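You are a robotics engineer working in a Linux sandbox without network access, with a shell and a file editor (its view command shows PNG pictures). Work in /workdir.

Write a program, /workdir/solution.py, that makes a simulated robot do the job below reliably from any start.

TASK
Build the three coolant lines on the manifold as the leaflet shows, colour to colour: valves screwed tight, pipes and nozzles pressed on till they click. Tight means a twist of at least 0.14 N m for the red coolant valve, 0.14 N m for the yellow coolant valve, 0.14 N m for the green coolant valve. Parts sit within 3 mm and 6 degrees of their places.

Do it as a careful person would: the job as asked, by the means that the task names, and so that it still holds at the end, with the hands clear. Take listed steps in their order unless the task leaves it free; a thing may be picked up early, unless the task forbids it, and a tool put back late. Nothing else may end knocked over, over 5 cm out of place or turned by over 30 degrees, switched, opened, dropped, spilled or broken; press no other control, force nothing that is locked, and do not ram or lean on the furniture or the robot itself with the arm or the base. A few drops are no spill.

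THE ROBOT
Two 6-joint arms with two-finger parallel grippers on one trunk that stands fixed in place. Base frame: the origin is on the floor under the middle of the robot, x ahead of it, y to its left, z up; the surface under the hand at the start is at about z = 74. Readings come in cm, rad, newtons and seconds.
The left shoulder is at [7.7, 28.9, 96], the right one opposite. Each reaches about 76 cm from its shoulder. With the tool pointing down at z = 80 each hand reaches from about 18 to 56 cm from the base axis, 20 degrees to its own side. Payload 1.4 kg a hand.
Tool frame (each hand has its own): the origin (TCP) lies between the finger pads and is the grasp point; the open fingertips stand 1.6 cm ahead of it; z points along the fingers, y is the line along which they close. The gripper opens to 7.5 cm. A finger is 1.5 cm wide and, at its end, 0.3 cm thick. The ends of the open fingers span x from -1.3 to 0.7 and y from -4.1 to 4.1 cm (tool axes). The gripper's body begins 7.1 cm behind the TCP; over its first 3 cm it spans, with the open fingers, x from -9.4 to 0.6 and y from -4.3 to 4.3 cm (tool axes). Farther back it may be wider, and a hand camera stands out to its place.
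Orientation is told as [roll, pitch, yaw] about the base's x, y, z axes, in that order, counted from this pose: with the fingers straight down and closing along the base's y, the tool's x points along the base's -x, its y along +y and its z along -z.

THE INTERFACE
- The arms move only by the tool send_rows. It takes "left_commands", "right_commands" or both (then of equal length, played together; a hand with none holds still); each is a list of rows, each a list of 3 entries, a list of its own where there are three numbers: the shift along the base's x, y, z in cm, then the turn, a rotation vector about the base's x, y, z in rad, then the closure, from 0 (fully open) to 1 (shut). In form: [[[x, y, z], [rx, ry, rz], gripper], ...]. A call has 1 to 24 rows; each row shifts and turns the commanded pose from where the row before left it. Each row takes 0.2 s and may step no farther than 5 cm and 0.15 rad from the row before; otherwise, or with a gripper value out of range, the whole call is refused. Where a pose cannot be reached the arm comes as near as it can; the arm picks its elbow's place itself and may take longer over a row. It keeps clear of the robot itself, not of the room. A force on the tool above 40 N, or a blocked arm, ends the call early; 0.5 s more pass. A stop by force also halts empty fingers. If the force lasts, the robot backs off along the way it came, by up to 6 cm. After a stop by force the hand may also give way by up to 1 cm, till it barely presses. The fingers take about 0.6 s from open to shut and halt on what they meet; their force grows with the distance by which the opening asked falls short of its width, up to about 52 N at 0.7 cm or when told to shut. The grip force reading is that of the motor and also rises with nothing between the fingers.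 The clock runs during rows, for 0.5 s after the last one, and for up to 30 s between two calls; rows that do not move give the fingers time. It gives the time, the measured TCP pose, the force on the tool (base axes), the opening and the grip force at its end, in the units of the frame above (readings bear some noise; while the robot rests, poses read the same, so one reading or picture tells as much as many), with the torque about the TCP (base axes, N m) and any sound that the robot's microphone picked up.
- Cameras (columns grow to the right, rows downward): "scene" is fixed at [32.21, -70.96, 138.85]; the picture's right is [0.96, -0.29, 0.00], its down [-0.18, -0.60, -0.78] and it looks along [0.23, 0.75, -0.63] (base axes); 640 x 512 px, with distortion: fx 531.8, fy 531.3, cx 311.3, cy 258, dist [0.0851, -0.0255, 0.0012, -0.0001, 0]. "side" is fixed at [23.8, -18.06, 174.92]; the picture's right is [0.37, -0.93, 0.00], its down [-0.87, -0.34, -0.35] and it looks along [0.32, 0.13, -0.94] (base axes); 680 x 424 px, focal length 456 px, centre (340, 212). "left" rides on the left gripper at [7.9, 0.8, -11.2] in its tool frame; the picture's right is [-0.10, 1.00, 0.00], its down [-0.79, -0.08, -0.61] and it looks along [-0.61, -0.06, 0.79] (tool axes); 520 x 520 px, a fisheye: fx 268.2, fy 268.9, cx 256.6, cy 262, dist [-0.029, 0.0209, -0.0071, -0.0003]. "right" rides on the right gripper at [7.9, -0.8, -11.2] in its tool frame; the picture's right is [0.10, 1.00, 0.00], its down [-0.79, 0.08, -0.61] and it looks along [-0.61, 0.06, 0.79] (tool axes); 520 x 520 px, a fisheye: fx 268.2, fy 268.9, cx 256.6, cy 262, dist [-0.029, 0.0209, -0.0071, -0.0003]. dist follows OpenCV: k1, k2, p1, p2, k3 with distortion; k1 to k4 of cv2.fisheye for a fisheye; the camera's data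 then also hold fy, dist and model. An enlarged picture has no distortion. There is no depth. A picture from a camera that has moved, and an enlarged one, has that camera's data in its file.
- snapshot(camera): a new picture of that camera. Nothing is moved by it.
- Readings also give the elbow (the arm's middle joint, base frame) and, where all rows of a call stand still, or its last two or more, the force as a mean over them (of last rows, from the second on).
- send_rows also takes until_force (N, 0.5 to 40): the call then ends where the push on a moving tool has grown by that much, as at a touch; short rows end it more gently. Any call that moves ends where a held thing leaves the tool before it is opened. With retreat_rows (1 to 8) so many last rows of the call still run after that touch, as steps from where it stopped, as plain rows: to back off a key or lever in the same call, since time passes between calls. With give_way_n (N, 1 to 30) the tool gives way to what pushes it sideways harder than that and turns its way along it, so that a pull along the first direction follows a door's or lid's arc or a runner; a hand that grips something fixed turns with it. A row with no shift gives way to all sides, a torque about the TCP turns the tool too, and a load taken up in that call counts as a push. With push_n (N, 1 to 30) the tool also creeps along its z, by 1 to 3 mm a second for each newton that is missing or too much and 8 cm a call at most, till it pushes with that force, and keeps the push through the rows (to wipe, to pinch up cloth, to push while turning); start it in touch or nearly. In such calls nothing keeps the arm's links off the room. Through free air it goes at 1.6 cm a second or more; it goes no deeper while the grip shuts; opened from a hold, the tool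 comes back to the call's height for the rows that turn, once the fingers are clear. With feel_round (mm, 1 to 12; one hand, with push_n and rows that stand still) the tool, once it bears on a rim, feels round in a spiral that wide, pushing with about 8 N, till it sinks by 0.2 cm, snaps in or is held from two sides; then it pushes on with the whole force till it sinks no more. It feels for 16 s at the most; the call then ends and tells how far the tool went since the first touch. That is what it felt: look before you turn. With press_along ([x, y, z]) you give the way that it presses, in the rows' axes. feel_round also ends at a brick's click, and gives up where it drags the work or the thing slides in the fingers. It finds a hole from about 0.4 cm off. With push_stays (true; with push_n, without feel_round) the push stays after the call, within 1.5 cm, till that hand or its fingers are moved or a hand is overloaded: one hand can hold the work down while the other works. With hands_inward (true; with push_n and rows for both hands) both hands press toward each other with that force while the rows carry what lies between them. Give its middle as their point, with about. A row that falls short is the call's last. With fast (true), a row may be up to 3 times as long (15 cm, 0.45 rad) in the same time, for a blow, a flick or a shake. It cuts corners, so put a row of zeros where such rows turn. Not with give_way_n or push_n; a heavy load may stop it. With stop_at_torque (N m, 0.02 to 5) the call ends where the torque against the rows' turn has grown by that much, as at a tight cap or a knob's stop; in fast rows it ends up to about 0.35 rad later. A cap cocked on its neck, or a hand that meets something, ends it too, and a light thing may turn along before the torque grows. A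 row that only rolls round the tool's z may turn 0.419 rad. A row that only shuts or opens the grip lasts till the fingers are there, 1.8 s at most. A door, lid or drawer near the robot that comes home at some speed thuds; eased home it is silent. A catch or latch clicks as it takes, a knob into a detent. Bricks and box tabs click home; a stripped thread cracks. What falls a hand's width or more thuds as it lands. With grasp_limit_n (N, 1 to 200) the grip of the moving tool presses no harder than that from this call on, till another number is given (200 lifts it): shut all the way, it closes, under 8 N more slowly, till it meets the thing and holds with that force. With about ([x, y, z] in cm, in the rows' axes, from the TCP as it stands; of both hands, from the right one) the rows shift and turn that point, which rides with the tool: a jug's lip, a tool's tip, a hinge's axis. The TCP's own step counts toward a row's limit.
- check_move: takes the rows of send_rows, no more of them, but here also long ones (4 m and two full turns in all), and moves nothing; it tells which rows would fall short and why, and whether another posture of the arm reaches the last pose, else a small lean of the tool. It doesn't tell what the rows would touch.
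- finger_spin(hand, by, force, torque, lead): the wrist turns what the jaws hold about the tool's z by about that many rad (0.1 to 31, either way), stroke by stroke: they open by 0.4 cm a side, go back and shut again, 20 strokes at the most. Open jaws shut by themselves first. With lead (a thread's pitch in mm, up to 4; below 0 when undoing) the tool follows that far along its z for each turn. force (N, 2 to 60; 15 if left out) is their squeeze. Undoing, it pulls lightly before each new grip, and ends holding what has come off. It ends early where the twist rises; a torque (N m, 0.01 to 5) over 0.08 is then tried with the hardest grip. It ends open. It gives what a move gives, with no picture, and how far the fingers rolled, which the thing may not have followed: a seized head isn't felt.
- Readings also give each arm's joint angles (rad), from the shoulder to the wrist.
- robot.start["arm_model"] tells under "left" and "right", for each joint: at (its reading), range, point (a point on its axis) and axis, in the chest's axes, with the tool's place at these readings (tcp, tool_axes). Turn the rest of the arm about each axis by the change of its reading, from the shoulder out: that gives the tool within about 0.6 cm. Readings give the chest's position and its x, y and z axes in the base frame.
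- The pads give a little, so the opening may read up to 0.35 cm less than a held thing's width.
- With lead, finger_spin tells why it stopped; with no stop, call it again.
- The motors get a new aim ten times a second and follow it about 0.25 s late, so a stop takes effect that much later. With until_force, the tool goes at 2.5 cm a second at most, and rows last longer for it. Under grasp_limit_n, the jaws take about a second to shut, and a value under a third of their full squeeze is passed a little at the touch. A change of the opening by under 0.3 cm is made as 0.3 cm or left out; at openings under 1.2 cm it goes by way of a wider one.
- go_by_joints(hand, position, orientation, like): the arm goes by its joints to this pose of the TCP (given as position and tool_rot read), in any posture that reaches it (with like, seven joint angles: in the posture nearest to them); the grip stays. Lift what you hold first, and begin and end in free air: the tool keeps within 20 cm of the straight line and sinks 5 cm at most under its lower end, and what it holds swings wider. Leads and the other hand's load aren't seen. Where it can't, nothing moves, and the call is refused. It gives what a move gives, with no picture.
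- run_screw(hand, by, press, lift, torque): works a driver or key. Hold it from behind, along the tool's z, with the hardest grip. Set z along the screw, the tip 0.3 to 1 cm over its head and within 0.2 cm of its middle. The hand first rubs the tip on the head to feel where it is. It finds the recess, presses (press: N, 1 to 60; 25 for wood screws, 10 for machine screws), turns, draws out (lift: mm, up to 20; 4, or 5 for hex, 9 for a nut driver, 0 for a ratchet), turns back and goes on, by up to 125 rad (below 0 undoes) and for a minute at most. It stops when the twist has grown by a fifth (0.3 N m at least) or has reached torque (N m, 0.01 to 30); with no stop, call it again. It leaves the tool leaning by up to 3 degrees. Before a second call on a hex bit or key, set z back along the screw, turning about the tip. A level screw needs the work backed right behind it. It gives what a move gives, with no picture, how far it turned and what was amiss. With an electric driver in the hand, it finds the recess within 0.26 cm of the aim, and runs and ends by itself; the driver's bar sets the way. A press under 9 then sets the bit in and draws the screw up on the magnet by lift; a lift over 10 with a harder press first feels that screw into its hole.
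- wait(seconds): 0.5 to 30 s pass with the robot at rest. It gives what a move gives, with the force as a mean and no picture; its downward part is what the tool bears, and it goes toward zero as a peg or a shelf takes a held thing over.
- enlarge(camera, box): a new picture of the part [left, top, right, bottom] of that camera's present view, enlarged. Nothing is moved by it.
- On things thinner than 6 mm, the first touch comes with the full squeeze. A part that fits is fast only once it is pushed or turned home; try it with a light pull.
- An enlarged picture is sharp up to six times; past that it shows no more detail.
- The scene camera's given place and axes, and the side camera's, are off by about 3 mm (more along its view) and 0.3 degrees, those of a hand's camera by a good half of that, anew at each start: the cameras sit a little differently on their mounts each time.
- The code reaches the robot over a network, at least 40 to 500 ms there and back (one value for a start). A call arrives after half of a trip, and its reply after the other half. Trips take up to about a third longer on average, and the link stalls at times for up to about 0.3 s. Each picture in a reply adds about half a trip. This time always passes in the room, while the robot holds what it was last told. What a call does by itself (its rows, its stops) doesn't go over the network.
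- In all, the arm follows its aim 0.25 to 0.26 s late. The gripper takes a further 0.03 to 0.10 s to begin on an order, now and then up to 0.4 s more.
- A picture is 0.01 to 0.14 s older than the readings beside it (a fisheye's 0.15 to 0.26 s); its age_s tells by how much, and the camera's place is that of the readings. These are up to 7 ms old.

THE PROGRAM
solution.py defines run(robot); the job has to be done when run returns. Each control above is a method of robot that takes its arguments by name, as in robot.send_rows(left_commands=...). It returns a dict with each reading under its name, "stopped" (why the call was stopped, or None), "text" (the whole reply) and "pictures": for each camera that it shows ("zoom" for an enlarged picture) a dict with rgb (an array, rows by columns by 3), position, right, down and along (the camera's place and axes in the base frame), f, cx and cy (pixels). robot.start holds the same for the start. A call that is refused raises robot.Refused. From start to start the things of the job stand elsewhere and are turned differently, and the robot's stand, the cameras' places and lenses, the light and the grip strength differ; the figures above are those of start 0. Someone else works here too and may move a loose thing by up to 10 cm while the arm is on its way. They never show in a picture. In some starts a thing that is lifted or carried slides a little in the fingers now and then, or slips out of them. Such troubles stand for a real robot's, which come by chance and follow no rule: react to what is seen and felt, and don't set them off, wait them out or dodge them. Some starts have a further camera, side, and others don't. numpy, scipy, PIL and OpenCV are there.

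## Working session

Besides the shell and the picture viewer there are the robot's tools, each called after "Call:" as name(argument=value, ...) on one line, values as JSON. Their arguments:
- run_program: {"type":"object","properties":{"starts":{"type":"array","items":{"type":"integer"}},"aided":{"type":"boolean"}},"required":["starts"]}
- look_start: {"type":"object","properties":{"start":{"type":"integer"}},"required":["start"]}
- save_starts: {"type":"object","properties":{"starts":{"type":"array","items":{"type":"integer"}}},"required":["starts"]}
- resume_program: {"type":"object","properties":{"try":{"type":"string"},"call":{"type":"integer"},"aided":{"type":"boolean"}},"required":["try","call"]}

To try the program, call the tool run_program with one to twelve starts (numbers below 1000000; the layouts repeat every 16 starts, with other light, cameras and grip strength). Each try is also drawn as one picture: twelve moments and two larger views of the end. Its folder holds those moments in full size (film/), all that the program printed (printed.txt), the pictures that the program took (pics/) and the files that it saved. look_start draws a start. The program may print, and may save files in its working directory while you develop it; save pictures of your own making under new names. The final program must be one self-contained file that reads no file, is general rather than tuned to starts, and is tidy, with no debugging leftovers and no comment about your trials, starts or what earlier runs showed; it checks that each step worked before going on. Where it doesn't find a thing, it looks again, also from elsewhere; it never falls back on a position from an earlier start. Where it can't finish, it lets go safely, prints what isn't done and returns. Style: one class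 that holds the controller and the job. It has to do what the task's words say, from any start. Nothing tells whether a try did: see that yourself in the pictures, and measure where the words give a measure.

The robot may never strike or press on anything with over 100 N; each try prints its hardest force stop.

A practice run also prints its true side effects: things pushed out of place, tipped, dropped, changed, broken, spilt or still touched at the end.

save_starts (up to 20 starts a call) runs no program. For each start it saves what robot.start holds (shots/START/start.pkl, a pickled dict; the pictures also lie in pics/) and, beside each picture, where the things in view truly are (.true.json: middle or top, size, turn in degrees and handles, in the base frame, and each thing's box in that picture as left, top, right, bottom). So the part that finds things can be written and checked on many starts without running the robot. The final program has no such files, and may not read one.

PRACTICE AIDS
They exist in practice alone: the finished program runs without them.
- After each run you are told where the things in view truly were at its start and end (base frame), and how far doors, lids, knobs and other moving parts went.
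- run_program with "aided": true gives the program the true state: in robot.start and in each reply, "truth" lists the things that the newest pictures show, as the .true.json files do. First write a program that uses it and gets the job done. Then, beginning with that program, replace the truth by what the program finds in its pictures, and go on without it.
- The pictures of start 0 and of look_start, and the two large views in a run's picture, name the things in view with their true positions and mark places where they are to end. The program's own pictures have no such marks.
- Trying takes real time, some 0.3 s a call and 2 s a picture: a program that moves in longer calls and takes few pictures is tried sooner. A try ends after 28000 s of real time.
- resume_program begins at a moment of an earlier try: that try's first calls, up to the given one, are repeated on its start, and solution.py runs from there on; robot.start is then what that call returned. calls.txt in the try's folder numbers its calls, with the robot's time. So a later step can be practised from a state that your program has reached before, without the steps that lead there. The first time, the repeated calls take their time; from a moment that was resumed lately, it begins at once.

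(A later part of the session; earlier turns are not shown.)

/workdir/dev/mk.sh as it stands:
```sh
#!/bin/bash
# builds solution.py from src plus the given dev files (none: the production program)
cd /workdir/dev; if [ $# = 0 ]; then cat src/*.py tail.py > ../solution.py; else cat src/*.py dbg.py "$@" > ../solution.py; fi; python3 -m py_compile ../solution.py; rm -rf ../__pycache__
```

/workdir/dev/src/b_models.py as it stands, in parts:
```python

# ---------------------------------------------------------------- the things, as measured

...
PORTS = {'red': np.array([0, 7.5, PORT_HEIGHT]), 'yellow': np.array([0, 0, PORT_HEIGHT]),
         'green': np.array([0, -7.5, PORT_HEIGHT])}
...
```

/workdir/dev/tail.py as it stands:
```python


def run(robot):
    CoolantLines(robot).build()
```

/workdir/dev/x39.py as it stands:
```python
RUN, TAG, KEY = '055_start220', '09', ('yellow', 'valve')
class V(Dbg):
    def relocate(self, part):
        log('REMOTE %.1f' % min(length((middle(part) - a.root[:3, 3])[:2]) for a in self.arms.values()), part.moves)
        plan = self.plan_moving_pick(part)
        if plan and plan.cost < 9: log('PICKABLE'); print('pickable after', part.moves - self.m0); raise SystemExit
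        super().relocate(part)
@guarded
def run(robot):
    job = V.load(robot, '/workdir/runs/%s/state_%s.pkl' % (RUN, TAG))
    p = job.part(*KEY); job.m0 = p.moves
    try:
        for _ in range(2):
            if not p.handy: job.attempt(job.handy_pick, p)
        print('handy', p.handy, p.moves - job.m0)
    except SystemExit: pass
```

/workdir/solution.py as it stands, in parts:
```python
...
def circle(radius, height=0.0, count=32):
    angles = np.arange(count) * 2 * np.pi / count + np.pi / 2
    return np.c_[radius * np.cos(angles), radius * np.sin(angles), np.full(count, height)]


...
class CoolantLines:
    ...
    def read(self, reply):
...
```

```bash
cd /workdir/runs/056_start220; cut -c1-220 log.txt; ls
```

```text
   0.0 STEP 10 handy_pick yellow valve [26.16 21.01  1.43] head -10 slope 1 sc 0.89 cpu 1
 346.7 REMOTE 72.9 0
 346.7 DRAG yellow valve [26.16 21.01  1.43] head -10 slope 1 sc 0.89 left cost 7.2 open 4.2 w 2.4 foot [0.37 0.8  0.42] slant 159 lean 58 q [-15.  83.  37.   6. -15. -45.]
 358.8 measure left ['left', 'side', 'scene'] True fix 0.0 0.0 own 0.64 hand [ 0.01  0.01 -0.01  0.04  0.1  -0.  ] [('yellow', 'valve', np.float64(194.0), np.float64(0.78))]
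 358.8 check_place [0.03 0.   0.02] yellow valve [26.2  21.01  1.45] head -10 slope 1 sc 0.86
 358.8 replan left cost 6.8 open 4.1 w 2.3 foot [0.63 0.56 0.43] slant 153 lean 59 q [-12.  82.  40.   3.  -3. -38.]
 362.5 measure left ['left', 'side', 'scene'] True fix 0.0 0.0 own 0.70 hand [ 0.03 -0.03  0.01 -0.02  0.2   0.02] [('yellow', 'valve', np.float64(206.0), np.float64(0.77))]
 362.5 check_place [ 0.01  0.08 -0.01] yellow valve [26.2  21.09  1.44] head -12 slope 2 sc 0.84
 362.5 replan left cost 8.1 open 3.2 w 2.3 foot [0.45 0.65 0.36] slant 153 lean 59 q [-12.  82.  41.   2.  -3. -39.]
 368.6 settle 5 [ 0.07  0.09  0.11  0.19 -0.35 -0.08]
 372.8 shut 2.32
 382.4 measure left ['left', 'side', 'scene'] True fix 0.0 0.0 own 0.79 hand [ 0.07 -0.04  0.04  0.04  0.24  0.17] [('yellow', 'valve', np.float64(286.0), np.float64(0.81))]
 382.4 check_place [ 0.03 -0.11 -0.  ] yellow valve [26.24 29.98  1.44] head -10 slope 2 sc 0.89
 382.4 dragged yellow valve [26.24 29.98  1.44] head -10 slope 2 sc 0.89
 382.4 REMOTE 71.4 1
 382.4 PICKABLE
calls.txt
film
film.png
log.txt
pics
printed.txt
solution.py
v0358_001_left_m.jpg
v0358_002_side_m.jpg
v0358_003_scene_m.jpg
v0362_004_left_m.jpg
v0362_005_side_m.jpg
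v0362_006_scene_m.jpg
v0382_007_left_m.jpg
v0382_008_side_m.jpg
v0382_009_scene_m.jpg
```

```bash
cd /workdir/dev; sed -i "s/^RUN, TAG, KEY = .*/RUN, TAG, KEY = '055_start220', '11', ('yellow', 'valve')/" x39.py; ./mk.sh x39.py
```

```text
(no output)
```

Call:
resume_program(try="055_start220", call=509)

```text
start 220: the program ran to its end; ended at 676 s after 67 calls; force stops 0; side effects: none; picture: runs/057_start220/film.png
truly, at the start (base frame, cm): red coolant valve middle [47.3, 15.4, 75.5], turned -23.0 degrees; short jointed pipe middle [38.2, -35.5, 75.2], turned 160.0 degrees; red needle nozzle middle [58.9, 36.0, 74.9], turned -19.0 degrees; yellow coolant valve middle [76.2, 13.9, 75.2], turned 80.0 degrees; long jointed pipe middle [52.5, -27.4, 81.1], turned -90.0 degrees; yellow wide nozzle middle [40.0, 29.0, 75.1], turned 119.0 degrees; green coolant valve middle [62.4, 2.2, 75.2], turned 132.0 degrees; medium jointed pipe middle [52.5, -34.0, 80.1], turned -90.0 degrees; green shower nozzle middle [59.1, -15.4, 75.4], turned 14.0 degrees
truly, at the end (base frame, cm): red coolant valve middle [35.4, -10.0, 75.5], turned -47.0 degrees; short jointed pipe middle [28.2, 9.2, 75.2], turned -134.0 degrees; red needle nozzle middle [40.6, 36.6, 74.9], turned -107.0 degrees; yellow coolant valve middle [76.3, 29.8, 75.2], turned -73.0 degrees; long jointed pipe middle [52.5, -27.4, 81.1], turned -90.0 degrees; yellow wide nozzle middle [40.0, 29.0, 75.1], turned 119.0 degrees; green coolant valve middle [37.0, 22.9, 75.2], turned 163.0 degrees; medium jointed pipe middle [52.5, -34.0, 80.1], turned -90.0 degrees; green shower nozzle middle [37.8, 6.8, 75.4], turned -147.0 degrees
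pickable after 2
```

```bash
cd /workdir/runs/057_start220; grep -v "measure\|settle" log.txt | cut -c1-200
```

```text
   0.0 STEP 12 handy_pick yellow valve [26.81 32.63  1.46] head -157 slope -0 sc 0.72 cpu 0
 598.5 recognise ['side', 'scene'] yellow ['valve'] [29.75 30.29  1.5 ] ['yellow valve [28.6  31.05  1.43] head 143 slope -0 sc 0.85'] 3.2s
 598.5 REMOTE 73.6 8
 598.5 RAKE yellow valve [28.6  31.05  1.43] head 143 slope -0 sc 0.85
 598.5 rake plan left cost -16.8 stroke 5.00 way [-0.71 -0.71] tip [0.74 2.02 1.82] lean 68 [ 1. 91. 31. -4. 31. 73.]
 606.4 shut 0.0
 614.6 check_place [ 0.18  0.12 -0.05] yellow valve [28.77 31.17  1.38] head 143 slope 0 sc 0.84
 628.1 recognise ['left', 'side', 'scene'] yellow ['valve'] [26.65 29.05  1.38] ['yellow valve [28.05 28.58  1.52] head -179 slope -4 sc 0.90'] 5.2s
 628.1 check_place [ 1.4  -0.47  0.14] yellow valve [28.05 28.58  1.52] head -179 slope -4 sc 0.90
 628.1 raked yellow valve [28.05 28.58  1.52] head -179 slope -4 sc 0.90
 628.1 REMOTE 73.4 9
 628.1 DRAG yellow valve [28.05 28.58  1.52] head -179 slope -4 sc 0.90 left cost 7.6 open 3.3 w 2.4 foot [-1.78 -1.39  4.89] slant -29 lean 59 q [ -7.  86.  32.   8.  -8. -42.]
 647.0 check_place [-0.06 -0.06  0.12] yellow valve [27.99 28.52  1.64] head -179 slope -3 sc 0.86
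 647.0 replan left cost 7.4 open 4.3 w 2.5 foot [-1.37 -1.65  5.12] slant -23 lean 61 q [ -8.  82.  42.  -0. -12. -49.]
 650.9 check_place [-0.04  0.04 -0.12] yellow valve [27.96 28.56  1.52] head -179 slope -3 sc 0.86
 650.9 replan left cost 7.2 open 4.1 w 2.3 foot [-1.96 -1.07  4.9 ] slant -32 lean 58 q [ -7.  86.  29.   9.  -6. -37.]
 664.4 shut 1.48
 674.2 check_place [ 0.48  0.59 -0.06] yellow valve [26.1  37.85  1.45] head -163 slope -0 sc 0.82
 674.2 dragged yellow valve [26.1  37.85  1.45] head -163 slope -0 sc 0.82
 674.2 REMOTE 70.8 10
 674.2 PICKABLE
```

```bash
cd /workdir/dev; sed -i "s/^RUN, TAG, KEY = .*/RUN, TAG, KEY = '049_start201', '09', ('green', 'nozzle')/" x39.py; ./mk.sh x39.py; grep -n "SAVED\|RAKE\|DRAG" ../runs/049_start201/log.txt | head -40 | cut -c1-150
```

```text
15: 124.7 SAVED 01 at call 77
30: 187.0 SAVED 02 at call 121
47: 251.8 SAVED 05 at call 167
64: 319.7 SAVED 06 at call 210
81: 384.8 SAVED 07 at call 258
88: 411.5 SAVED 08 at call 273
103: 469.6 SAVED 09 at call 319
105: 469.6 RAKE green nozzle [28.34 26.76  1.81] head -113 slope 6 sc 0.94
114: 506.1 RAKE green nozzle [28.95 28.4   1.78] head -130 slope 5 sc 0.92
123: 535.2 RAKE green nozzle [27.35 25.22  1.69] head -103 slope 16 sc 0.76
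132: 566.4 RAKE green nozzle [27.87 26.07  1.73] head -121 slope 5 sc 0.94
141: 597.9 RAKE green nozzle [28.28 28.1   1.72] head -119 slope 5 sc 0.94
151: 626.0 RAKE green nozzle [27.59 26.04  1.68] head -77 slope 5 sc 0.93
160: 656.4 RAKE green nozzle [27.93 27.33  1.84] head -109 slope 5 sc 0.91
170: 695.2 SAVED 10 at call 478
185: 753.8 SAVED 11 at call 523
187: 753.8 DRAG red nozzle [9.75 6.97 0.7 ] head -119 slope -17 sc 0.95 right cost 3.0 open 4.3 w 2.5 foot [-0.71  0.15  1.41] slant -73 lean 36 q [ 3
212: 873.7 SAVED 12 at call 606
214: 873.7 RAKE green nozzle [28.3  28.85  1.83] head -122 slope 5 sc 0.92
224: 916.9 RAKE green nozzle [26.43 26.3   1.73] head -73 slope 5 sc 0.91
234: 953.9 DRAG green nozzle [24.9  24.28  1.57] head -25 slope 5 sc 0.89 left cost 2.3 open 4.3 w 2.5 foot [0.5  0.06 0.43] slant 138 lean 53 q [-9. 
246:1004.4 DRAG green nozzle [24.9  33.42  1.59] head -19 slope 5 sc 0.89 left cost 1.6 open 4.3 w 2.5 foot [ 0.77  0.12 -0.14] slant 137 lean 53 q [-
272:1103.8 SAVED 13 at call 765
288:1158.4 SAVED 14 at call 810
364:1560.6 SAVED 15 at call 1038
415:1845.1 SAVED 16 at call 1184
470:2161.8 SAVED 17 at call 1353
495:2240.0 SAVED 18 at call 1411
520:2314.5 SAVED 19 at call 1468
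545:2388.7 SAVED 20 at call 1526
571:2467.9 SAVED 21 at call 1585
589:2522.3 SAVED 22 at call 1627
615:2603.6 SAVED 23 at call 1689
```

Call:
resume_program(try="049_start201", call=319)

```text
start 201: the program ran to its end; ended at 622 s after 100 calls; force stops 0; side effects: none; picture: runs/058_start201/film.png
truly, at the start (base frame, cm): red coolant valve middle [48.3, 7.5, 75.5], turned -80.0 degrees; short jointed pipe middle [56.1, -38.4, 75.9], turned 4.0 degrees; red needle nozzle middle [59.6, -0.8, 74.9], turned -120.0 degrees; yellow coolant valve middle [44.7, -10.2, 75.2], turned 8.0 degrees; long jointed pipe middle [52.5, -27.4, 81.1], turned -90.0 degrees; yellow wide nozzle middle [69.8, 13.4, 75.1], turned 117.0 degrees; green coolant valve middle [43.9, -5.3, 75.1], turned -146.0 degrees; medium jointed pipe middle [52.5, -34.0, 80.1], turned -90.0 degrees; green shower nozzle middle [78.4, 19.1, 75.4], turned 67.0 degrees
truly, at the end (base frame, cm): red coolant valve middle [37.0, 34.8, 75.5], turned -129.0 degrees; short jointed pipe middle [35.1, -21.8, 75.2], turned 104.0 degrees; red needle nozzle middle [59.6, -0.8, 74.9], turned -120.0 degrees; yellow coolant valve middle [29.8, 7.0, 75.2], turned -15.0 degrees; long jointed pipe middle [52.5, -27.4, 81.1], turned -90.0 degrees; yellow wide nozzle middle [32.5, -2.2, 75.1], turned 46.0 degrees; green coolant valve middle [26.6, -10.4, 75.2], turned -179.0 degrees; medium jointed pipe middle [52.5, -34.0, 80.1], turned -90.0 degrees; green shower nozzle middle [73.9, 25.6, 75.3], turned 142.0 degrees; leaflet middle [76.8, -16.6, 87.3], turned -87.0 degrees
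The green nozzle: it can not be gripped as it lies.
pickable after 4
```

```bash
cd /workdir/runs/058_start201; grep -v "measure\|settle" log.txt | cut -c1-200
```

```text
   0.0 STEP 10 handy_pick green nozzle [28.34 26.76  1.81] head -113 slope 6 sc 0.94 cpu 1
 472.7 REMOTE 73.9 0
 472.7 DRAG green nozzle [28.34 26.76  1.81] head -113 slope 6 sc 0.94 left cost 9.0 open 4.2 w 3.3 foot [2.58 1.88 0.8 ] slant 93 lean 63 q [-8. 87. 33. -1. 19. 54.]
 486.5 check_place [ 0.12  0.15 -0.13] green nozzle [28.46 26.9   1.68] head -112 slope 4 sc 0.94
 486.5 replan None
 486.5 TROUBLE green nozzle RuntimeError('it can not be gripped as it lies')
 496.2 STEP 11 handy_pick green nozzle [28.46 26.9   1.68] head -112 slope 4 sc 0.94 cpu 3
 497.7 REMOTE 74.0 1
 497.7 RAKE green nozzle [28.46 26.9   1.68] head -112 slope 4 sc 0.94
 497.7 rake plan left cost -12.2 stroke 4.89 way [-0.87  0.5 ] tip [ 1.88 -2.86  2.82] lean 71 [ -8.  93.  26.  -9.  -3. -60.]
 502.0 shut 0.0
 511.9 check_place [ 0.01  0.08 -0.15] green nozzle [28.47 26.98  1.53] head -113 slope 4 sc 0.95
 525.9 check_place [-0.03 -0.05  0.03] green nozzle [25.89 28.4   1.56] head -126 slope 5 sc 0.95
 525.9 raked green nozzle [25.89 28.4   1.56] head -126 slope 5 sc 0.95
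 525.9 REMOTE 71.2 2
 525.9 RAKE green nozzle [25.89 28.4   1.56] head -126 slope 5 sc 0.95
 525.9 rake plan left cost -17.9 stroke 5.00 way [-0.71  0.71] tip [ 0.89 -2.93  1.9 ] lean 67 [-17.  84.  51. -21. -13.  92.]
 533.1 shut 0.0
 545.5 check_place [ 0.01 -0.22  0.02] green nozzle [25.9  28.18  1.58] head -125 slope 4 sc 0.87
 564.2 recognise ['left', 'side', 'scene'] green ['nozzle'] [23.78 30.3   1.58] ['green nozzle [25.79 29.04  1.6 ] head -131 slope 5 sc 0.93'] 2.1s
 564.2 check_place [ 2.01 -1.26  0.02] green nozzle [25.79 29.04  1.6 ] head -131 slope 5 sc 0.93
 564.2 raked green nozzle [25.79 29.04  1.6 ] head -131 slope 5 sc 0.93
 564.2 REMOTE 71.0 3
 564.2 DRAG green nozzle [25.79 29.04  1.6 ] head -131 slope 5 sc 0.93 left cost 4.4 open 4.9 w 3.1 foot [-1.62  1.48  3.1 ] slant -39 lean 56 q [-10.  80.  40.   7. -16. -31.]
 586.6 check_place [ 0.09  0.12 -0.01] green nozzle [25.88 29.17  1.59] head -131 slope 4 sc 0.95
 586.6 replan left cost 4.7 open 4.9 w 3.1 foot [-1.55  1.5   3.34] slant -39 lean 56 q [-10.  79.  41.   7. -17. -29.]
 593.6 check_place [ 0.02 -0.08 -0.04] green nozzle [25.9  29.09  1.55] head -131 slope 4 sc 0.92
 593.6 replan left cost 4.9 open 4.9 w 3.1 foot [-1.47  1.48  3.24] slant -41 lean 55 q [-10.  81.  36.  11. -15. -30.]
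 607.9 shut 2.75
 617.1 check_place [-0.03  0.63 -0.02] green nozzle [23.87 33.18  1.53] head -133 slope 4 sc 0.95
 617.1 dragged green nozzle [23.87 33.18  1.53] head -133 slope 4 sc 0.95
 617.1 REMOTE 68.7 4
 617.1 PICKABLE
```

```bash
cd /workdir/dev; cat src/c_vision.py
```

```text
# ---------------------------------------------------------------- pictures

def given_pose(picture):
    u, _, v = np.linalg.svd(np.array([picture['right'], picture['down'], picture['along']]).T)
    return pose(u @ v, picture['position'])


def make_view(picture, frame, camera):
    return Record(camera=camera, frame=frame, image=np.float32(picture['rgb']),
                  focal=np.array([picture['f'], picture.get('fy', picture['f'])]),
                  centre=np.array([picture['cx'], picture['cy']]), model=picture.get('model'),
                  dist=picture.get('dist'), hidden=np.zeros(picture['rgb'].shape[:2], np.uint8), leaflet=None)


def shrunk(view, factor):
    image = cv2.resize(view.image, None, fx=factor, fy=factor, interpolation=cv2.INTER_AREA)
    hidden = cv2.resize(view.hidden, image.shape[1::-1], interpolation=cv2.INTER_NEAREST)
    return Record(**{**vars(view), 'image': image, 'hidden': hidden, 'focal': view.focal * factor,
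                     'centre': (view.centre + 0.5) * factor - 0.5})


def distortion(view, square):
    k = view.dist
    terms = k[:4] if view.model == 'fisheye' else (k[0], k[1], k[4], 0)
    return 1 + square * (terms[0] + square * (terms[1] + square * (terms[2] + square * terms[3])))


def tangential(view, flat):
    x, y, (p, q) = flat[..., 0], flat[..., 1], view.dist[2:4]
    return np.stack([2 * p * x * y + q * (3 * x * x + y * y), p * (x * x + 3 * y * y) + 2 * q * x * y], -1)


def project(view, points):
    local = (points - view.frame[:3, 3]) @ view.frame[:3, :3]
    if view.model == 'fisheye':
        angle = np.minimum(np.arctan2(length(local[..., :2]), local[..., 2]), 1.6)[..., None]
        flat = unit(local[..., :2]) * angle * distortion(view, angle ** 2)
    else:
        flat = np.clip(local[..., :2] / np.maximum(local[..., 2:], 0.05), -8, 8)
        if view.model:
            flat = np.clip(flat, -1.2, 1.2)
            flat = flat * distortion(view, length(flat)[..., None] ** 2) + tangential(view, flat)
    return flat * view.focal + view.centre


def sight(view, pixels):
    """Unit rays through the pixels."""
    flat = seen = (pixels - view.centre) / view.focal
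    for _ in range(6 if view.model else 0):
        skew = 0 if view.model == 'fisheye' else tangential(view, flat)
        flat = (seen - skew) / distortion(view, length(flat)[..., None] ** 2)
    size = length(flat)[..., None]
    angle = size if view.model == 'fisheye' else np.arctan(size)
    return np.concatenate([unit(flat) * np.sin(angle), np.cos(angle)], -1) @ view.frame[:3, :3].T


def at_height(view, pixels, height):
    eye, rays = view.frame[:3, 3], sight(view, pixels)
    return eye + rays * (height - eye[2]) / np.minimum(rays[..., 2:], -1e-3)


def pixels_per_cm(view, point):
    ray = unit(point - view.frame[:3, 3])
    across = unit(np.cross(ray, view.frame[:3, 1]))
    steps = project(view, point + 0.1 * np.array([across, np.cross(ray, across)])) - project(view, point)
    return 10 * length(steps).mean()


def in_sight(view, pixels, covered=None, border=4):
    """Whether the pixels lie in the picture and are not covered (by the robot, if nothing is named)."""
    size = np.array(view.hidden.shape[::-1])
    inside = ((pixels >= border) & (pixels <= size - 1 - border)).all(-1)
    if view.model == 'fisheye':
        inside &= length((pixels - view.centre) / view.focal) < 0.97
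    return inside & (sample(view.hidden if covered is None else covered, pixels) == 0)


def grown(layer, radius):
    width = 2 * int(np.clip(round(radius), 1, 25)) + 1
    return cv2.dilate(layer, cv2.getStructuringElement(cv2.MORPH_ELLIPSE, (width, width)))


def sample(layer, pixels):
    spots = np.clip(np.rint(pixels), 0, np.array(layer.shape[1::-1]) - 1).astype(int)
    return layer[spots[..., 1], spots[..., 0]]


def fill(layer, pixels, value=1):
    hull = cv2.convexHull(np.float32(np.clip(pixels, -1e4, 1e4)))
    cv2.fillConvexPoly(layer, np.int32(np.rint(hull * 16)), value, shift=4)


def fill_ahead(view, layer, points):
    """Fills the outline of those points that lie ahead of the camera."""
    ahead = points[unit(points - view.frame[:3, 3]) @ view.frame[:3, 2] > 0.3]
    if len(ahead) > 2:
        fill(layer, project(view, ahead))


def tone(rgb, name):
    """How strongly colours show the named paint; shading changes the coloured ones but little."""
    r, g, b = rgb[..., 0], rgb[..., 1], rgb[..., 2]
    if name == 'red':
        return (r - np.maximum(g, b)) / (r + 8)
    if name == 'yellow':
        return (np.minimum(r, g) - b - np.maximum(0.6 * r - g, 0)) / (np.maximum(r, g) + 8)
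    if name == 'green':
        return 1.3 * (g - np.maximum(r, b)) / (g + 8)
    if name == 'blue':
        return 2.5 * (b - r) / (b + r + 8)
    if name == 'white':
        return 0.6 * np.log(b + 20)
    return -0.6 * np.log((r + g) / 2 + 20)


def paint_map(image, colour):
    """From 0 to 1, whether each pixel shows a part of this colour."""
    tones = tone(image, colour)
    table = np.clip(np.percentile(tones[::4, ::4], 80), 0.08, 0.3)
    level = {'red': 0.42, 'yellow': 0.25 + 0.75 * table, 'green': 0.27}[colour]
    return np.clip((tones - level) * 6 + 0.5, 0, 1)


def dark_map(image):
    """From 0 to 1, whether each pixel shows the dark grey of a pipe or a lever."""
    table = np.percentile(image[::4, ::4].reshape(-1, 3), 65, axis=0) + 1
    relative = image / table
    plain = np.clip(3 - 6 * np.ptp(relative, axis=-1) / (relative.max(-1) + 0.1), 0, 1)
    dark = np.clip((0.62 - relative[..., 0]) * 5 + 0.5, 0, 1)
    cool = np.clip((relative[..., 2] + 0.05) / (relative[..., 0] + 0.05) * 8 - 8, 0, 1)
    return dark * np.maximum(cool * plain, np.clip(2.5 - 10 * relative[..., 0], 0, 1))


def behind_box(points, eye, low, high):
    way = eye - points + 1e-9
    a, b = (np.add(low, 0.06) - points) / way, (np.subtract(high, 0.06) - points) / way
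    enter, leave = np.minimum(a, b).max(-1), np.maximum(a, b).min(-1)
    return (np.maximum(enter, 0) < leave) & (enter < 1)


def behind_leaflet(view, points):
    if view.leaflet is None:
        return np.zeros(points.shape[:-1], bool)
    side = LEAFLET[3] - LEAFLET[0]
    board = inverse(view.leaflet @ pose(aligning(Z, unit(side)), LEAFLET[0]))
    return behind_box(carry(board, points), carry(board, view.frame[:3, 3]),
                      (0, -0.3, 0), (0.5, 2 * LEAFLET[1, 1] + 0.3, length(side)))


def behind_things(view, points):
    return np.any([behind_leaflet(view, points)] + [behind_box(points, view.frame[:3, 3], *box) for box in FIXTURES], 0)


def draw_part(view, shape, frame):
    """A picture of the numbers (from 1) of the part's pieces, and each piece's corners in it."""
    layer = np.zeros(view.hidden.shape, np.uint8)
    solids = [carry(frame, vertices) for _, vertices in shape.solids]
    outlines = [project(view, vertices) for vertices in solids]
    for i in np.argsort([-length(vertices.mean(0) - view.frame[:3, 3]) for vertices in solids]):
        fill(layer, outlines[i], int(i) + 1)
    return layer, solids, outlines


def silhouette(view, part, border):
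    layer = np.uint8(draw_part(view, part.shape, part.frame)[0] > 0)
    return grown(layer, border * pixels_per_cm(view, middle(part))) if layer.any() else layer


def part_outline(view, part, covered):
    """Points where the part's paint ends as seen in the view: places, inward normals and tones."""
    layer, solids, outlines = draw_part(view, part.shape, part.frame)
    paints = np.array(['none'] + [paint for paint, _ in part.shape.solids])
    step = max(0.12 * pixels_per_cm(view, middle(part)), 2)
    found = []
    for i, (vertices, pixels) in enumerate(zip(solids, outlines)):
        hull = cv2.convexHull(np.float32(pixels), returnPoints=False)[:, 0]
        hull = np.r_[hull, hull[0]]
        sides = np.diff(pixels[hull], axis=0)
        run = np.r_[0, np.cumsum(length(sides))]
        marks = np.arange(step / 2, min(run[-1], 400 * step), step)
        k = np.searchsorted(run, marks) - 1
        share = ((marks - run[k]) / (run[k + 1] - run[k]))[:, None]
        points = vertices[hull[k]] * (1 - share) + vertices[hull[k + 1]] * share
        spots, inward = project(view, points), unit(sides[k] @ [[0, 1], [-1, 0]])
        inward *= np.sign(np.sum((pixels.mean(0) - spots) * inward, 1))[:, None]
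        inner, outer = (paints[sample(layer, spots + side * inward)] for side in (2, -2.5))
        paint = paints[i + 1]
        keep = (inner == paint) & ((outer == 'none') | (outer == 'grey') & (paint == 'own'))
        found.append((points[keep], inward[keep],
                      np.full(keep.sum(), part.colour if paint == 'own' else 'grey', 'U6')))
    points, inward, tones = (np.concatenate(column) for column in zip(*found))
    keep = in_sight(view, project(view, points), covered) & ~behind_things(view, points)
    return points[keep], inward[keep], tones[keep]


def fixture_outline(view, covered):
    """The fixtures' edges that the view shows: places, inward normals and tones."""
    edges, eye = FIXED, view.frame[:3, 3]
    pixels, back = project(view, edges.points), unit(eye - edges.points)
    along = project(view, edges.points + 0.01 * np.cross(edges.inward, edges.faces)) - pixels
    inward = unit(along @ [[0, 1], [-1, 0]])
    inward *= np.sign(np.sum((project(view, edges.points + 0.01 * edges.inward) - pixels) * inward, 1))[:, None]
    keep = (np.sum(back * edges.faces, 1) > 0.15) & (~edges.rims | (np.sum(back * edges.inward, 1) > 0))
    keep &= in_sight(view, pixels, covered) & ~behind_things(view, edges.points)
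    return edges.points[keep], inward[keep], edges.tones[keep]


def outlines_in(view, bodies, parts):
    """The outline of each body, less what the robot and the other parts cover."""
    eye = view.frame[:3, 3]
    covers = [(part, silhouette(view, part, 0.15)) for part in parts]
    result = []
    for body in bodies:
        covered = view.hidden * (body.holder != view.camera)
        for part, cover in covers:
            if body is FIXED or length(middle(part) - eye) < length(middle(body) - eye) - 1e-6:
                covered = covered | cover
        result.append(fixture_outline(view, covered) if body is FIXED else part_outline(view, body, covered))
    return result


def match_edges(view, points, inward, tones, reach):
    """Seeks each edge along its normal. Gives its offset (px), whether it is there, and the
    offset's change per cm of the point's shift."""
    pixels, steps = project(view, points), np.arange(-reach - 4, reach + 4.1, 0.5)
    line = pixels[:, None] + steps[:, None] * inward[:, None]
    across = (inward @ [[0, 1], [-1, 0]])[:, None]
    colours = sum(cv2.remap(view.image, np.float32(line + side * across), None, cv2.INTER_LINEAR,
                            borderMode=cv2.BORDER_REPLICATE) for side in (-1, 0, 1)) / 3
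    profile = np.zeros(line.shape[:2])
    for name in set(tones):
        profile[tones == name] = tone(colours[tones == name], name)
    slope = 2 * gaussian_filter1d(profile, 2.0, axis=1, order=1)
    peak = np.argmax(slope[:, 8:-8] * np.exp(-0.5 * (steps[8:-8] / reach) ** 2), axis=1) + 8
    rows = np.arange(len(peak))
    for _ in range(2):
        peak += np.sign(slope[rows, peak + 1] - slope[rows, peak - 1]).astype(int) * (
            np.maximum(slope[rows, peak + 1], slope[rows, peak - 1]) > slope[rows, peak])
    a, b, c = (slope[rows, peak + k] for k in (-1, 0, 1))
    there = (b >= np.maximum(a, c)) & (b > 0.018)
    offset = steps[peak] + there * 0.25 * (a - c) / np.minimum(a - 2 * b + c, -1e-9)
    change = project(view, points[:, None] + 1e-3 * np.eye(3)) - pixels[:, None]
    return offset, there, np.sum(change * inward[:, None], -1) / 1e-3


def solve_robustly(rows, values, stiffness, pull):
    """Least squares that discounts outliers, with a Gaussian prior. Gives the step and its
    covariance. Neighbouring edge points err alike, so each counts for less."""
    step = np.zeros(rows.shape[1])
    for width in (8, 4, 2, 1.5, 1.5):
        weights = 0.25 / (1 + ((values - rows @ step) / width) ** 2)
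        covariance = np.linalg.inv(rows.T @ (rows * weights[:, None]) + stiffness)
        step = covariance @ (rows.T @ (values * weights) + stiffness @ pull)
    return step, covariance


def middle(part):
    return carry(part.frame, Z * part.shape.length / 2)


def freedom(things, spread, pivot):
    """An unknown twist about the pivot that moves these views and parts together."""
    return Record(things=things, spread=spread, pivot=pivot, twist=np.zeros(6))


def adjust(views, bodies, freedoms, parts, reach):
    """Spends the freedoms on laying the bodies' outlines on the edges in the views, which are
    sought up to reach (cm) away; blur may widen or narrow each outline a little. Leaves with each
    freedom its twist and the spread that is left, and with each body and view the count and the
    share of its edge points that were found."""
    blurs, size = np.eye(len(views) * len(bodies)), 6 * len(freedoms)
    stiffness = block_diag(*[np.linalg.inv(each.spread) for each in freedoms], blurs)
    for scale in (1, 0.6, 0.3, 0.1, 0.1):
        rows, values, (found, sought) = [stiffness[:0]], [[]], np.zeros((2, len(views), len(bodies)))
        for v, view in enumerate(views):
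            for b, (points, inward, tones) in enumerate(outlines_in(view, bodies, parts)):
                if not len(points):
                    continue
                distance = np.median(length(points - view.frame[:3, 3]))
                pixels = int(np.clip(scale * reach * view.focal[0] / distance, 3, 30))
                offset, there, change = match_edges(view, points, inward, tones, pixels)
                noise = np.hypot(0.3 + 0.1 * (pixels - 3), 0.015 * length(change))
                row = [np.c_[change, np.cross(points - each.pivot, change)]
                       * (among(bodies[b], each.things) - among(view, each.things)) for each in freedoms]
                row.append(np.tile(blurs[v * len(bodies) + b], (len(points), 1)))
                rows.append((np.hstack(row) / noise[:, None])[there])
                values.append((offset / noise)[there])
                found[v, b], sought[v, b] = np.sum(there & (np.abs(offset) < 2.5 * noise)), len(points)
        pull = -np.concatenate([each.twist for each in freedoms] + [0 * blurs[0]])
        steps, covariance = solve_robustly(np.vstack(rows), np.concatenate(values), stiffness, pull)
        for each, step in zip(freedoms, steps[:size].reshape(-1, 6)):
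            for thing in each.things:
                thing.frame = moved(thing.frame, step, each.pivot)
            each.twist, each.pivot = each.twist + step, each.pivot + step[:3]
    for i, each in enumerate(freedoms):
        each.left = covariance[6 * i:6 * i + 6, 6 * i:6 * i + 6]
    for things, axis in ((bodies, 0), (views, 1)):
        for thing, count, total in zip(things, found.sum(axis), sought.sum(axis)):
            thing.found, thing.share = count, count / max(total, 25)


def rough_turn(view, parts, angle):
    """The rotation of the view, up to this angle, that lays the fixtures best on its edges."""
    points, inward, tones = outlines_in(view, [FIXED], parts)[0]
    if len(points) < 40:
        return np.zeros(3)
    ticks = np.arange(-angle, angle, 2 / view.focal[0]) * view.focal[0]
    shifts = np.stack(np.meshgrid(ticks, ticks), -1).reshape(-1, 1, 2)
    pixels, blurred, scores = project(view, points), cv2.GaussianBlur(view.image, (0, 0), 1.3), 0
    for name in set(tones):
        layer, own = tone(blurred, name), tones == name
        inner, outer = (sample(layer, pixels[own] + shifts + side * inward[own]) for side in (2, -2))
        scores = scores + np.clip(inner - outer, -0.1, 0.25).sum(1)
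    centre = np.median(pixels, axis=0)
    seen, expected = sight(view, centre + shifts[scores.argmax(), 0]), sight(view, centre)
    return np.cross(seen, expected)


def spread_of(shifts, turns):
    return np.diag(np.r_[np.broadcast_to(shifts, 3), np.broadcast_to(turns, 3)] ** 2)


def ring_maps(view, pixels):
    """For each port colour, its tone at the pixels; zero where they are out of sight."""
    colours = cv2.remap(view.image, np.float32(pixels), None, cv2.INTER_LINEAR)
    return {colour: np.float32(tone(colours, colour) * in_sight(view, pixels)) for colour in PORTS}


def find_ports(view, centre, size, height, headings):
    """Seeks the row of three coloured rings in a square of the level plane at this height. Gives
    the score and the bench's pose."""
    step = 0.15
    ticks = np.arange(-size, size, step)
    x, y = np.meshgrid(centre[0] + ticks, centre[1] + ticks, indexing='ij')
    maps = ring_maps(view, project(view, np.stack([x, y, np.full_like(x, height)], -1)))
    offsets = np.arange(-17, 18) * step
    radius = np.hypot(*np.meshgrid(offsets, offsets))
    bands = [np.float32(np.abs(radius - r) < 0.25) for r in (1.53, 0.6, 2.25)]
    for colour, layer in maps.items():
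        ring, hole, outside = (cv2.filter2D(layer, -1, band / band.sum()) for band in bands)
        maps[colour] = np.pad(cv2.dilate(ring - np.maximum(hole, outside), np.ones((3, 3))), 60)
    best = (0, None)
    for heading in headings:
        scores = []
        for colour, port in PORTS.items():
            i, j = 60 + np.rint(spin(Z, heading) @ port / step).astype(int)[:2]
            scores.append(maps[colour][i:i + len(ticks), j:j + len(ticks)])
        score = np.min(scores, axis=0) * 0.7 + np.sum(scores, axis=0) * 0.1
        spot = np.unravel_index(score.argmax(), score.shape)
        if score[spot] > best[0]:
            best = (score[spot], pose(spin(Z, heading), [x[spot], y[spot], height - PORT_HEIGHT]))
    return best


def find_leaflet(views):
    """The pose of the leaflet: its white face is sought against what lies around it."""
    ends = np.roll(LEAFLET, -1, axis=0)
    border = np.vstack([np.linspace(a, b, 14)[1:-1] for a, b in zip(LEAFLET, ends)])
    inward = np.repeat(unit(np.roll(ends - LEAFLET, -1, axis=0)), 12, axis=0)
    layers = [cv2.GaussianBlur(tone(view.image, 'white'), (0, 0), 0.8) for view in views]
    best = np.array([18, 0, 0.0])
    for span, counts in (((6, 18, 18 * DEG), (13, 37, 15)), ((1, 1, 2.5 * DEG), (9, 9, 9))):
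        grid = best + np.array(list(product(*[np.linspace(-s, s, n) for s, n in zip(span, counts)])))
        frames, scores = pose(spin(Z, grid[:, 2]), grid * [1, 1, 0]), 0
        for view, layer in zip(views, layers):
            inner, outer = (project(view, carry(frames, border + side * inward)) for side in (0.55, -0.55))
            contrast = np.clip(sample(layer, inner) - sample(layer, outer), -0.05, 0.15)
            scores = scores + np.sum(contrast * in_sight(view, inner) * in_sight(view, outer), 1)
        best = grid[scores.argmax()]
    return scores.max(), frames[scores.argmax()]


def lying(part, heading, slope=0.0, roll=0.0):
    """The attitude of a part whose top points to the heading; a valve's lever is then level."""
    return spin(Z, heading) @ spin(Y, np.pi / 2 - slope - part.shape.slope) @ spin(Z, roll)


def centred(part, rotation, place):
    return pose(rotation, place - rotation[..., 2] * part.shape.length / 2)


def attitudes(part):
    """The ways in which the part can rest, each with the height of its middle."""
    valve, half = part.kind == 'valve', part.shape.length / 2
    ways = [(lying(part, heading, slope, roll), part.shape.height + half * abs(slope) * 0.7)
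            for heading in np.arange(0, 360, 10 if half > 3 else 15) * DEG
            for slope in (0, 16 * DEG, -16 * DEG) for roll in ((0, np.pi) if valve else (0,))]
    for heading in np.arange(0, 360, 45 if valve else 360) * DEG:
        ways.append((spin(Z, heading), half + (0 if part.kind == 'nozzle' else 0.65)))
    if part.kind == 'nozzle':
        ways.append((spin(X, np.pi), half))
    return ways


def weigh(view, colour, unknown):
    """Marks where the view can't tell of this colour, and leaves with it the evidence for the
    colour and for dark paint: from -1 (not there) to 1 (there)."""
    view.unknown = unknown | view.hidden
    view.evidence = [np.float32((2 * layer - 1) * (view.unknown == 0))
                     for layer in (paint_map(view.image, colour), dark_map(view.image))]


def stencils(view, part):
    """Weights for the evidence maps that add up to 1 if the picture shows just this part."""
    layer = draw_part(view, part.shape, part.frame)[0]
    own = np.uint8([False] + [paint == 'own' for paint, _ in part.shape.solids])[layer]
    whole, width, pipe = np.uint8(layer > 0), 0.3 * pixels_per_cm(view, middle(part)), part.kind == 'pipe'
    layers = [(2.0 * own - grown(own, width)) * (2 if pipe else 1),
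              whole - own - 0.5 * pipe * (grown(whole, width) - whole)]
    total = sum(np.abs(layer).sum() for layer in layers) + 1e-9
    return [np.float32(layer / total) for layer in layers]


def likeness(view, part):
    """How like the part the view is, from -1 to 1, and the share of the part that it can tell of."""
    weights, axis = stencils(view, part), carry(part.frame, np.outer(part.shape.heights, Z))
    inside = in_sight(view, project(view, axis), 0 * view.hidden).mean()
    return inside * np.array([sum(np.sum(a * b) for a, b in zip(weights, view.evidence)),
                              sum(np.abs(a[view.unknown == 0]).sum() for a in weights)])


def find_lever(views, valve):
    """Turns the valve about its axis so that its lever covers the most black in the views."""
    turns = np.arange(-180, 180, 10) * DEG
    frames = valve.frame @ pose(spin(Z, turns))
    scores = -0.05 * turns ** 2 - 9 * (frames[:, 2, 1] < -0.55)
    lever = np.array([False] + [paint == 'black' for paint, _ in valve.shape.solids])
    for view in views:
        view = shrunk(view, min(1, 14 / pixels_per_cm(view, middle(valve))))
        brightness = view.image.max(-1)
        black = np.clip((0.52 - brightness / np.median(brightness)) * 6 + 0.5, 0, 1)
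        evidence = (2 * black * (1 - paint_map(view.image, valve.colour)) - 1) * (view.hidden == 0)
        evidence /= pixels_per_cm(view, middle(valve)) ** 2
        scores += [evidence[lever[draw_part(view, valve.shape, frame)[0]]].sum() for frame in frames]
    valve.frame = frames[scores.argmax()]


def placed(thing, frame):
    """A copy of the part or view at another pose."""
    return Record(**{**vars(thing), 'frame': frame})


def stains(view, least):
    """The middle pixels of the weighed colour's patches of at least this many cm2, largest first."""
    _, _, stats, centres = cv2.connectedComponentsWithStats(np.uint8(view.evidence[0] > 0))
    found = []
    for area, centre in zip(stats[1:, 4], centres[1:]):
        point = at_height(view, centre, 1.5) if area > 5 else None
        if point is not None and box_distance(point * [1, 1, 0] - 2.5 * Z, *TABLE) < -0.5:
            found.append((area / pixels_per_cm(view, point) ** 2, centre))
    return [centre for area, centre in sorted(found, key=lambda stain: -stain[0]) if least < area < 35]


def likely_poses(view, part, pixel, count=4):
    """The best few resting poses of the part whose colour covers about this pixel."""
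    factor = min(1, 8 / pixels_per_cm(view, at_height(view, pixel, 1.2)))
    small = shrunk(view, factor)
    pixel, slack, results = (pixel + 0.5) * factor - 0.5, 20, []
    evidence = [np.pad(cv2.resize(layer, None, fx=factor, fy=factor, interpolation=cv2.INTER_AREA), slack)
                for layer in view.evidence]
    for rotation, height in attitudes(part):
        anchor = rotation[:, 2] * (0.7 - part.shape.length / 2) * (part.kind == 'pipe')
        start = at_height(small, pixel, height + anchor[2])
        weights = stencils(small, placed(part, centred(part, rotation, start - anchor)))
        x, y, w, h = cv2.boundingRect(np.uint8((weights[0] != 0) | (weights[1] != 0)))
        if not w:
            continue
        scores = sum(cv2.matchTemplate(layer[y:y + h + 2 * slack, x:x + w + 2 * slack],
                                       weight[y:y + h, x:x + w], cv2.TM_CCORR)
                     for layer, weight in zip(evidence, weights))
        _, score, _, spot = cv2.minMaxLoc(scores)
        place = at_height(small, pixel + spot - slack, height + anchor[2]) - anchor
        results.append((score, centred(part, rotation, place)))
    chosen = []
    for score, frame in sorted(results, key=lambda result: -result[0]):
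        if score > 0.25 and len(chosen) < count and all(
                angle_between(frame[:3, 2], other[:3, 2]) > 25 * DEG for other in chosen):
            chosen.append(frame)
    return chosen


def fitted(views, part, frame, others):
    """A copy of the part, fitted to the views from this resting pose, with a score up to 1."""
    trial, views = placed(part, frame), [placed(view, view.frame) for view in views]
    spread = spread_of([0.5, 0.5, 0.25], [0.03, 0.03, 0.4] if abs(frame[2, 2]) > 0.9 else 0.15)
    slack = [freedom([view], spread_of(0.15, 1e-4), middle(trial)) for view in views[1:]]
    adjust(views, [trial], [freedom([trial], spread, middle(trial))] + slack, others, 0.45)
    if part.kind == 'valve':
        find_lever(views, trial)
        adjust(views, [trial], [freedom([trial], spread, middle(trial))] + slack, others, 0.3)
    scores, shares = np.transpose([likeness(view, trial) for view in views])
    trial.score = (0.5 * np.max(scores / np.maximum(shares, 0.8)) + 0.3 * scores.sum() / max(shares.sum(), 0.8)
                   + 0.2 * trial.share)
    return trial
```

```bash
cd /workdir/dev; ./mk.sh; awk 'length>120' ../solution.py; python3 -m pyflakes ../solution.py 2>&1 | head; python3 - <<'EOF'
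import ast, re, collections
src = open('/workdir/solution.py').read(); t = ast.parse(src)
names = collections.Counter(re.findall(r'[A-Za-z_]\w*', src))
defs = [n.name for n in ast.walk(t) if isinstance(n, (ast.FunctionDef, ast.ClassDef))]
tops = [x.id for n in t.body if isinstance(n, ast.Assign) for tg in n.targets for x in ast.walk(tg) if isinstance(x, ast.Name)]
imps = [a.asname or a.name for n in t.body if isinstance(n, (ast.Import, ast.ImportFrom)) for a in n.names]
print('unused', [d for d in defs + tops + imps if names[d] < 2])
for f in ast.walk(t):
    if isinstance(f, ast.FunctionDef):
        st = {x.id for x in ast.walk(f) if isinstance(x, ast.Name) and isinstance(x.ctx, ast.Store)} | {a.arg for a in f.args.args}
        ld = {x.id for x in ast.walk(f) if isinstance(x, ast.Name) and isinstance(x.ctx, ast.Load)}
        u = st - ld - {'_', 'self'}
        if u: print(f.name, u)
EOF
```

```text
python3.13: No module named pyflakes
unused ['__init__']
printed_areas {'colour'}
fit_fixed_cameras {'things'}
```

```bash
cd /workdir/dev; python3 - <<'EOF'
import re
p='src/f_job.py'; s=open(p).read()
a="""        for colour, port in PORTS.items():
            patches += [port + circle(1.85)"""
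assert a in s
s=s.replace(a,"""        for port in PORTS.values():
            patches += [port + circle(1.85)"""); open(p,'w').write(s)
p='src/b_models.py'; s=open(p).read()
s=s.replace("the things, as measured","the things' shapes").rstrip('\n')+'\n'; open(p,'w').write(s)
EOF
./mk.sh; python3 - <<'EOF'
import re
s=open('/workdir/solution.py').read()
print(len(s.split('\n')), 'lines; triple blanks:', len(re.findall(r'\n\n\n\n', s)))
for m in re.finditer(r'# -{20,} .*', s): print(repr(s[m.start()-25:m.start()]), m.group()[60:])
EOF
rm -rf src_059; cp -r src src_059
```

```text
2176 lines; triple blanks: 0
'e(3)\nDEG = np.pi / 180\n\n\n' ------ poses
' RuntimeError(trouble)\n\n\n' ------ the things' shapes
'FIXED = fixture_edges()\n\n' ------ pictures
'hare)\n    return trial\n\n\n' ------ the arms
'+ 0.25, 0, 12) @ rim))\n\n\n' ------ grips
'ds[kept], costs[kept])\n\n\n' ------ the job
'].frame, rest=None)\n\n    ' -- readings and moves
'rasp_limit_n=force)\n\n    ' -- free room
'        return None\n\n    ' -- looking
'.survey(self.parts)\n\n    ' -- planning
'totals < np.inf)]]]\n\n    ' -- picking and putting down
'ck_place(arm, part)\n\n    ' -- mounting
'eturn twist > TWIST\n\n    ' -- the whole job
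```

```bash
cd /workdir/dev; echo >> src/b_models.py; ./mk.sh; rm -rf src_059; cp -r src src_059; grep -n -B4 -A2 -- "--- pictures" ../solution.py; tail -12 ../solution.py
```

```text
231-
232-FIXED = fixture_edges()
233-
234-
235:# ---------------------------------------------------------------- pictures
236-
237-def given_pose(picture):
                    if part.kind == kind and self.due(part):
                        self.attempt(self.mount, part)
            self.clear_hands()
        except Exception as trouble:
            print(f'Stopped: {trouble}.')
        for part in self.parts:
            if not part.mounted:
                print(f'Not done: the {part.colour} {part.kind} is not mounted.')


def run(robot):
    CoolantLines(robot).build()
```

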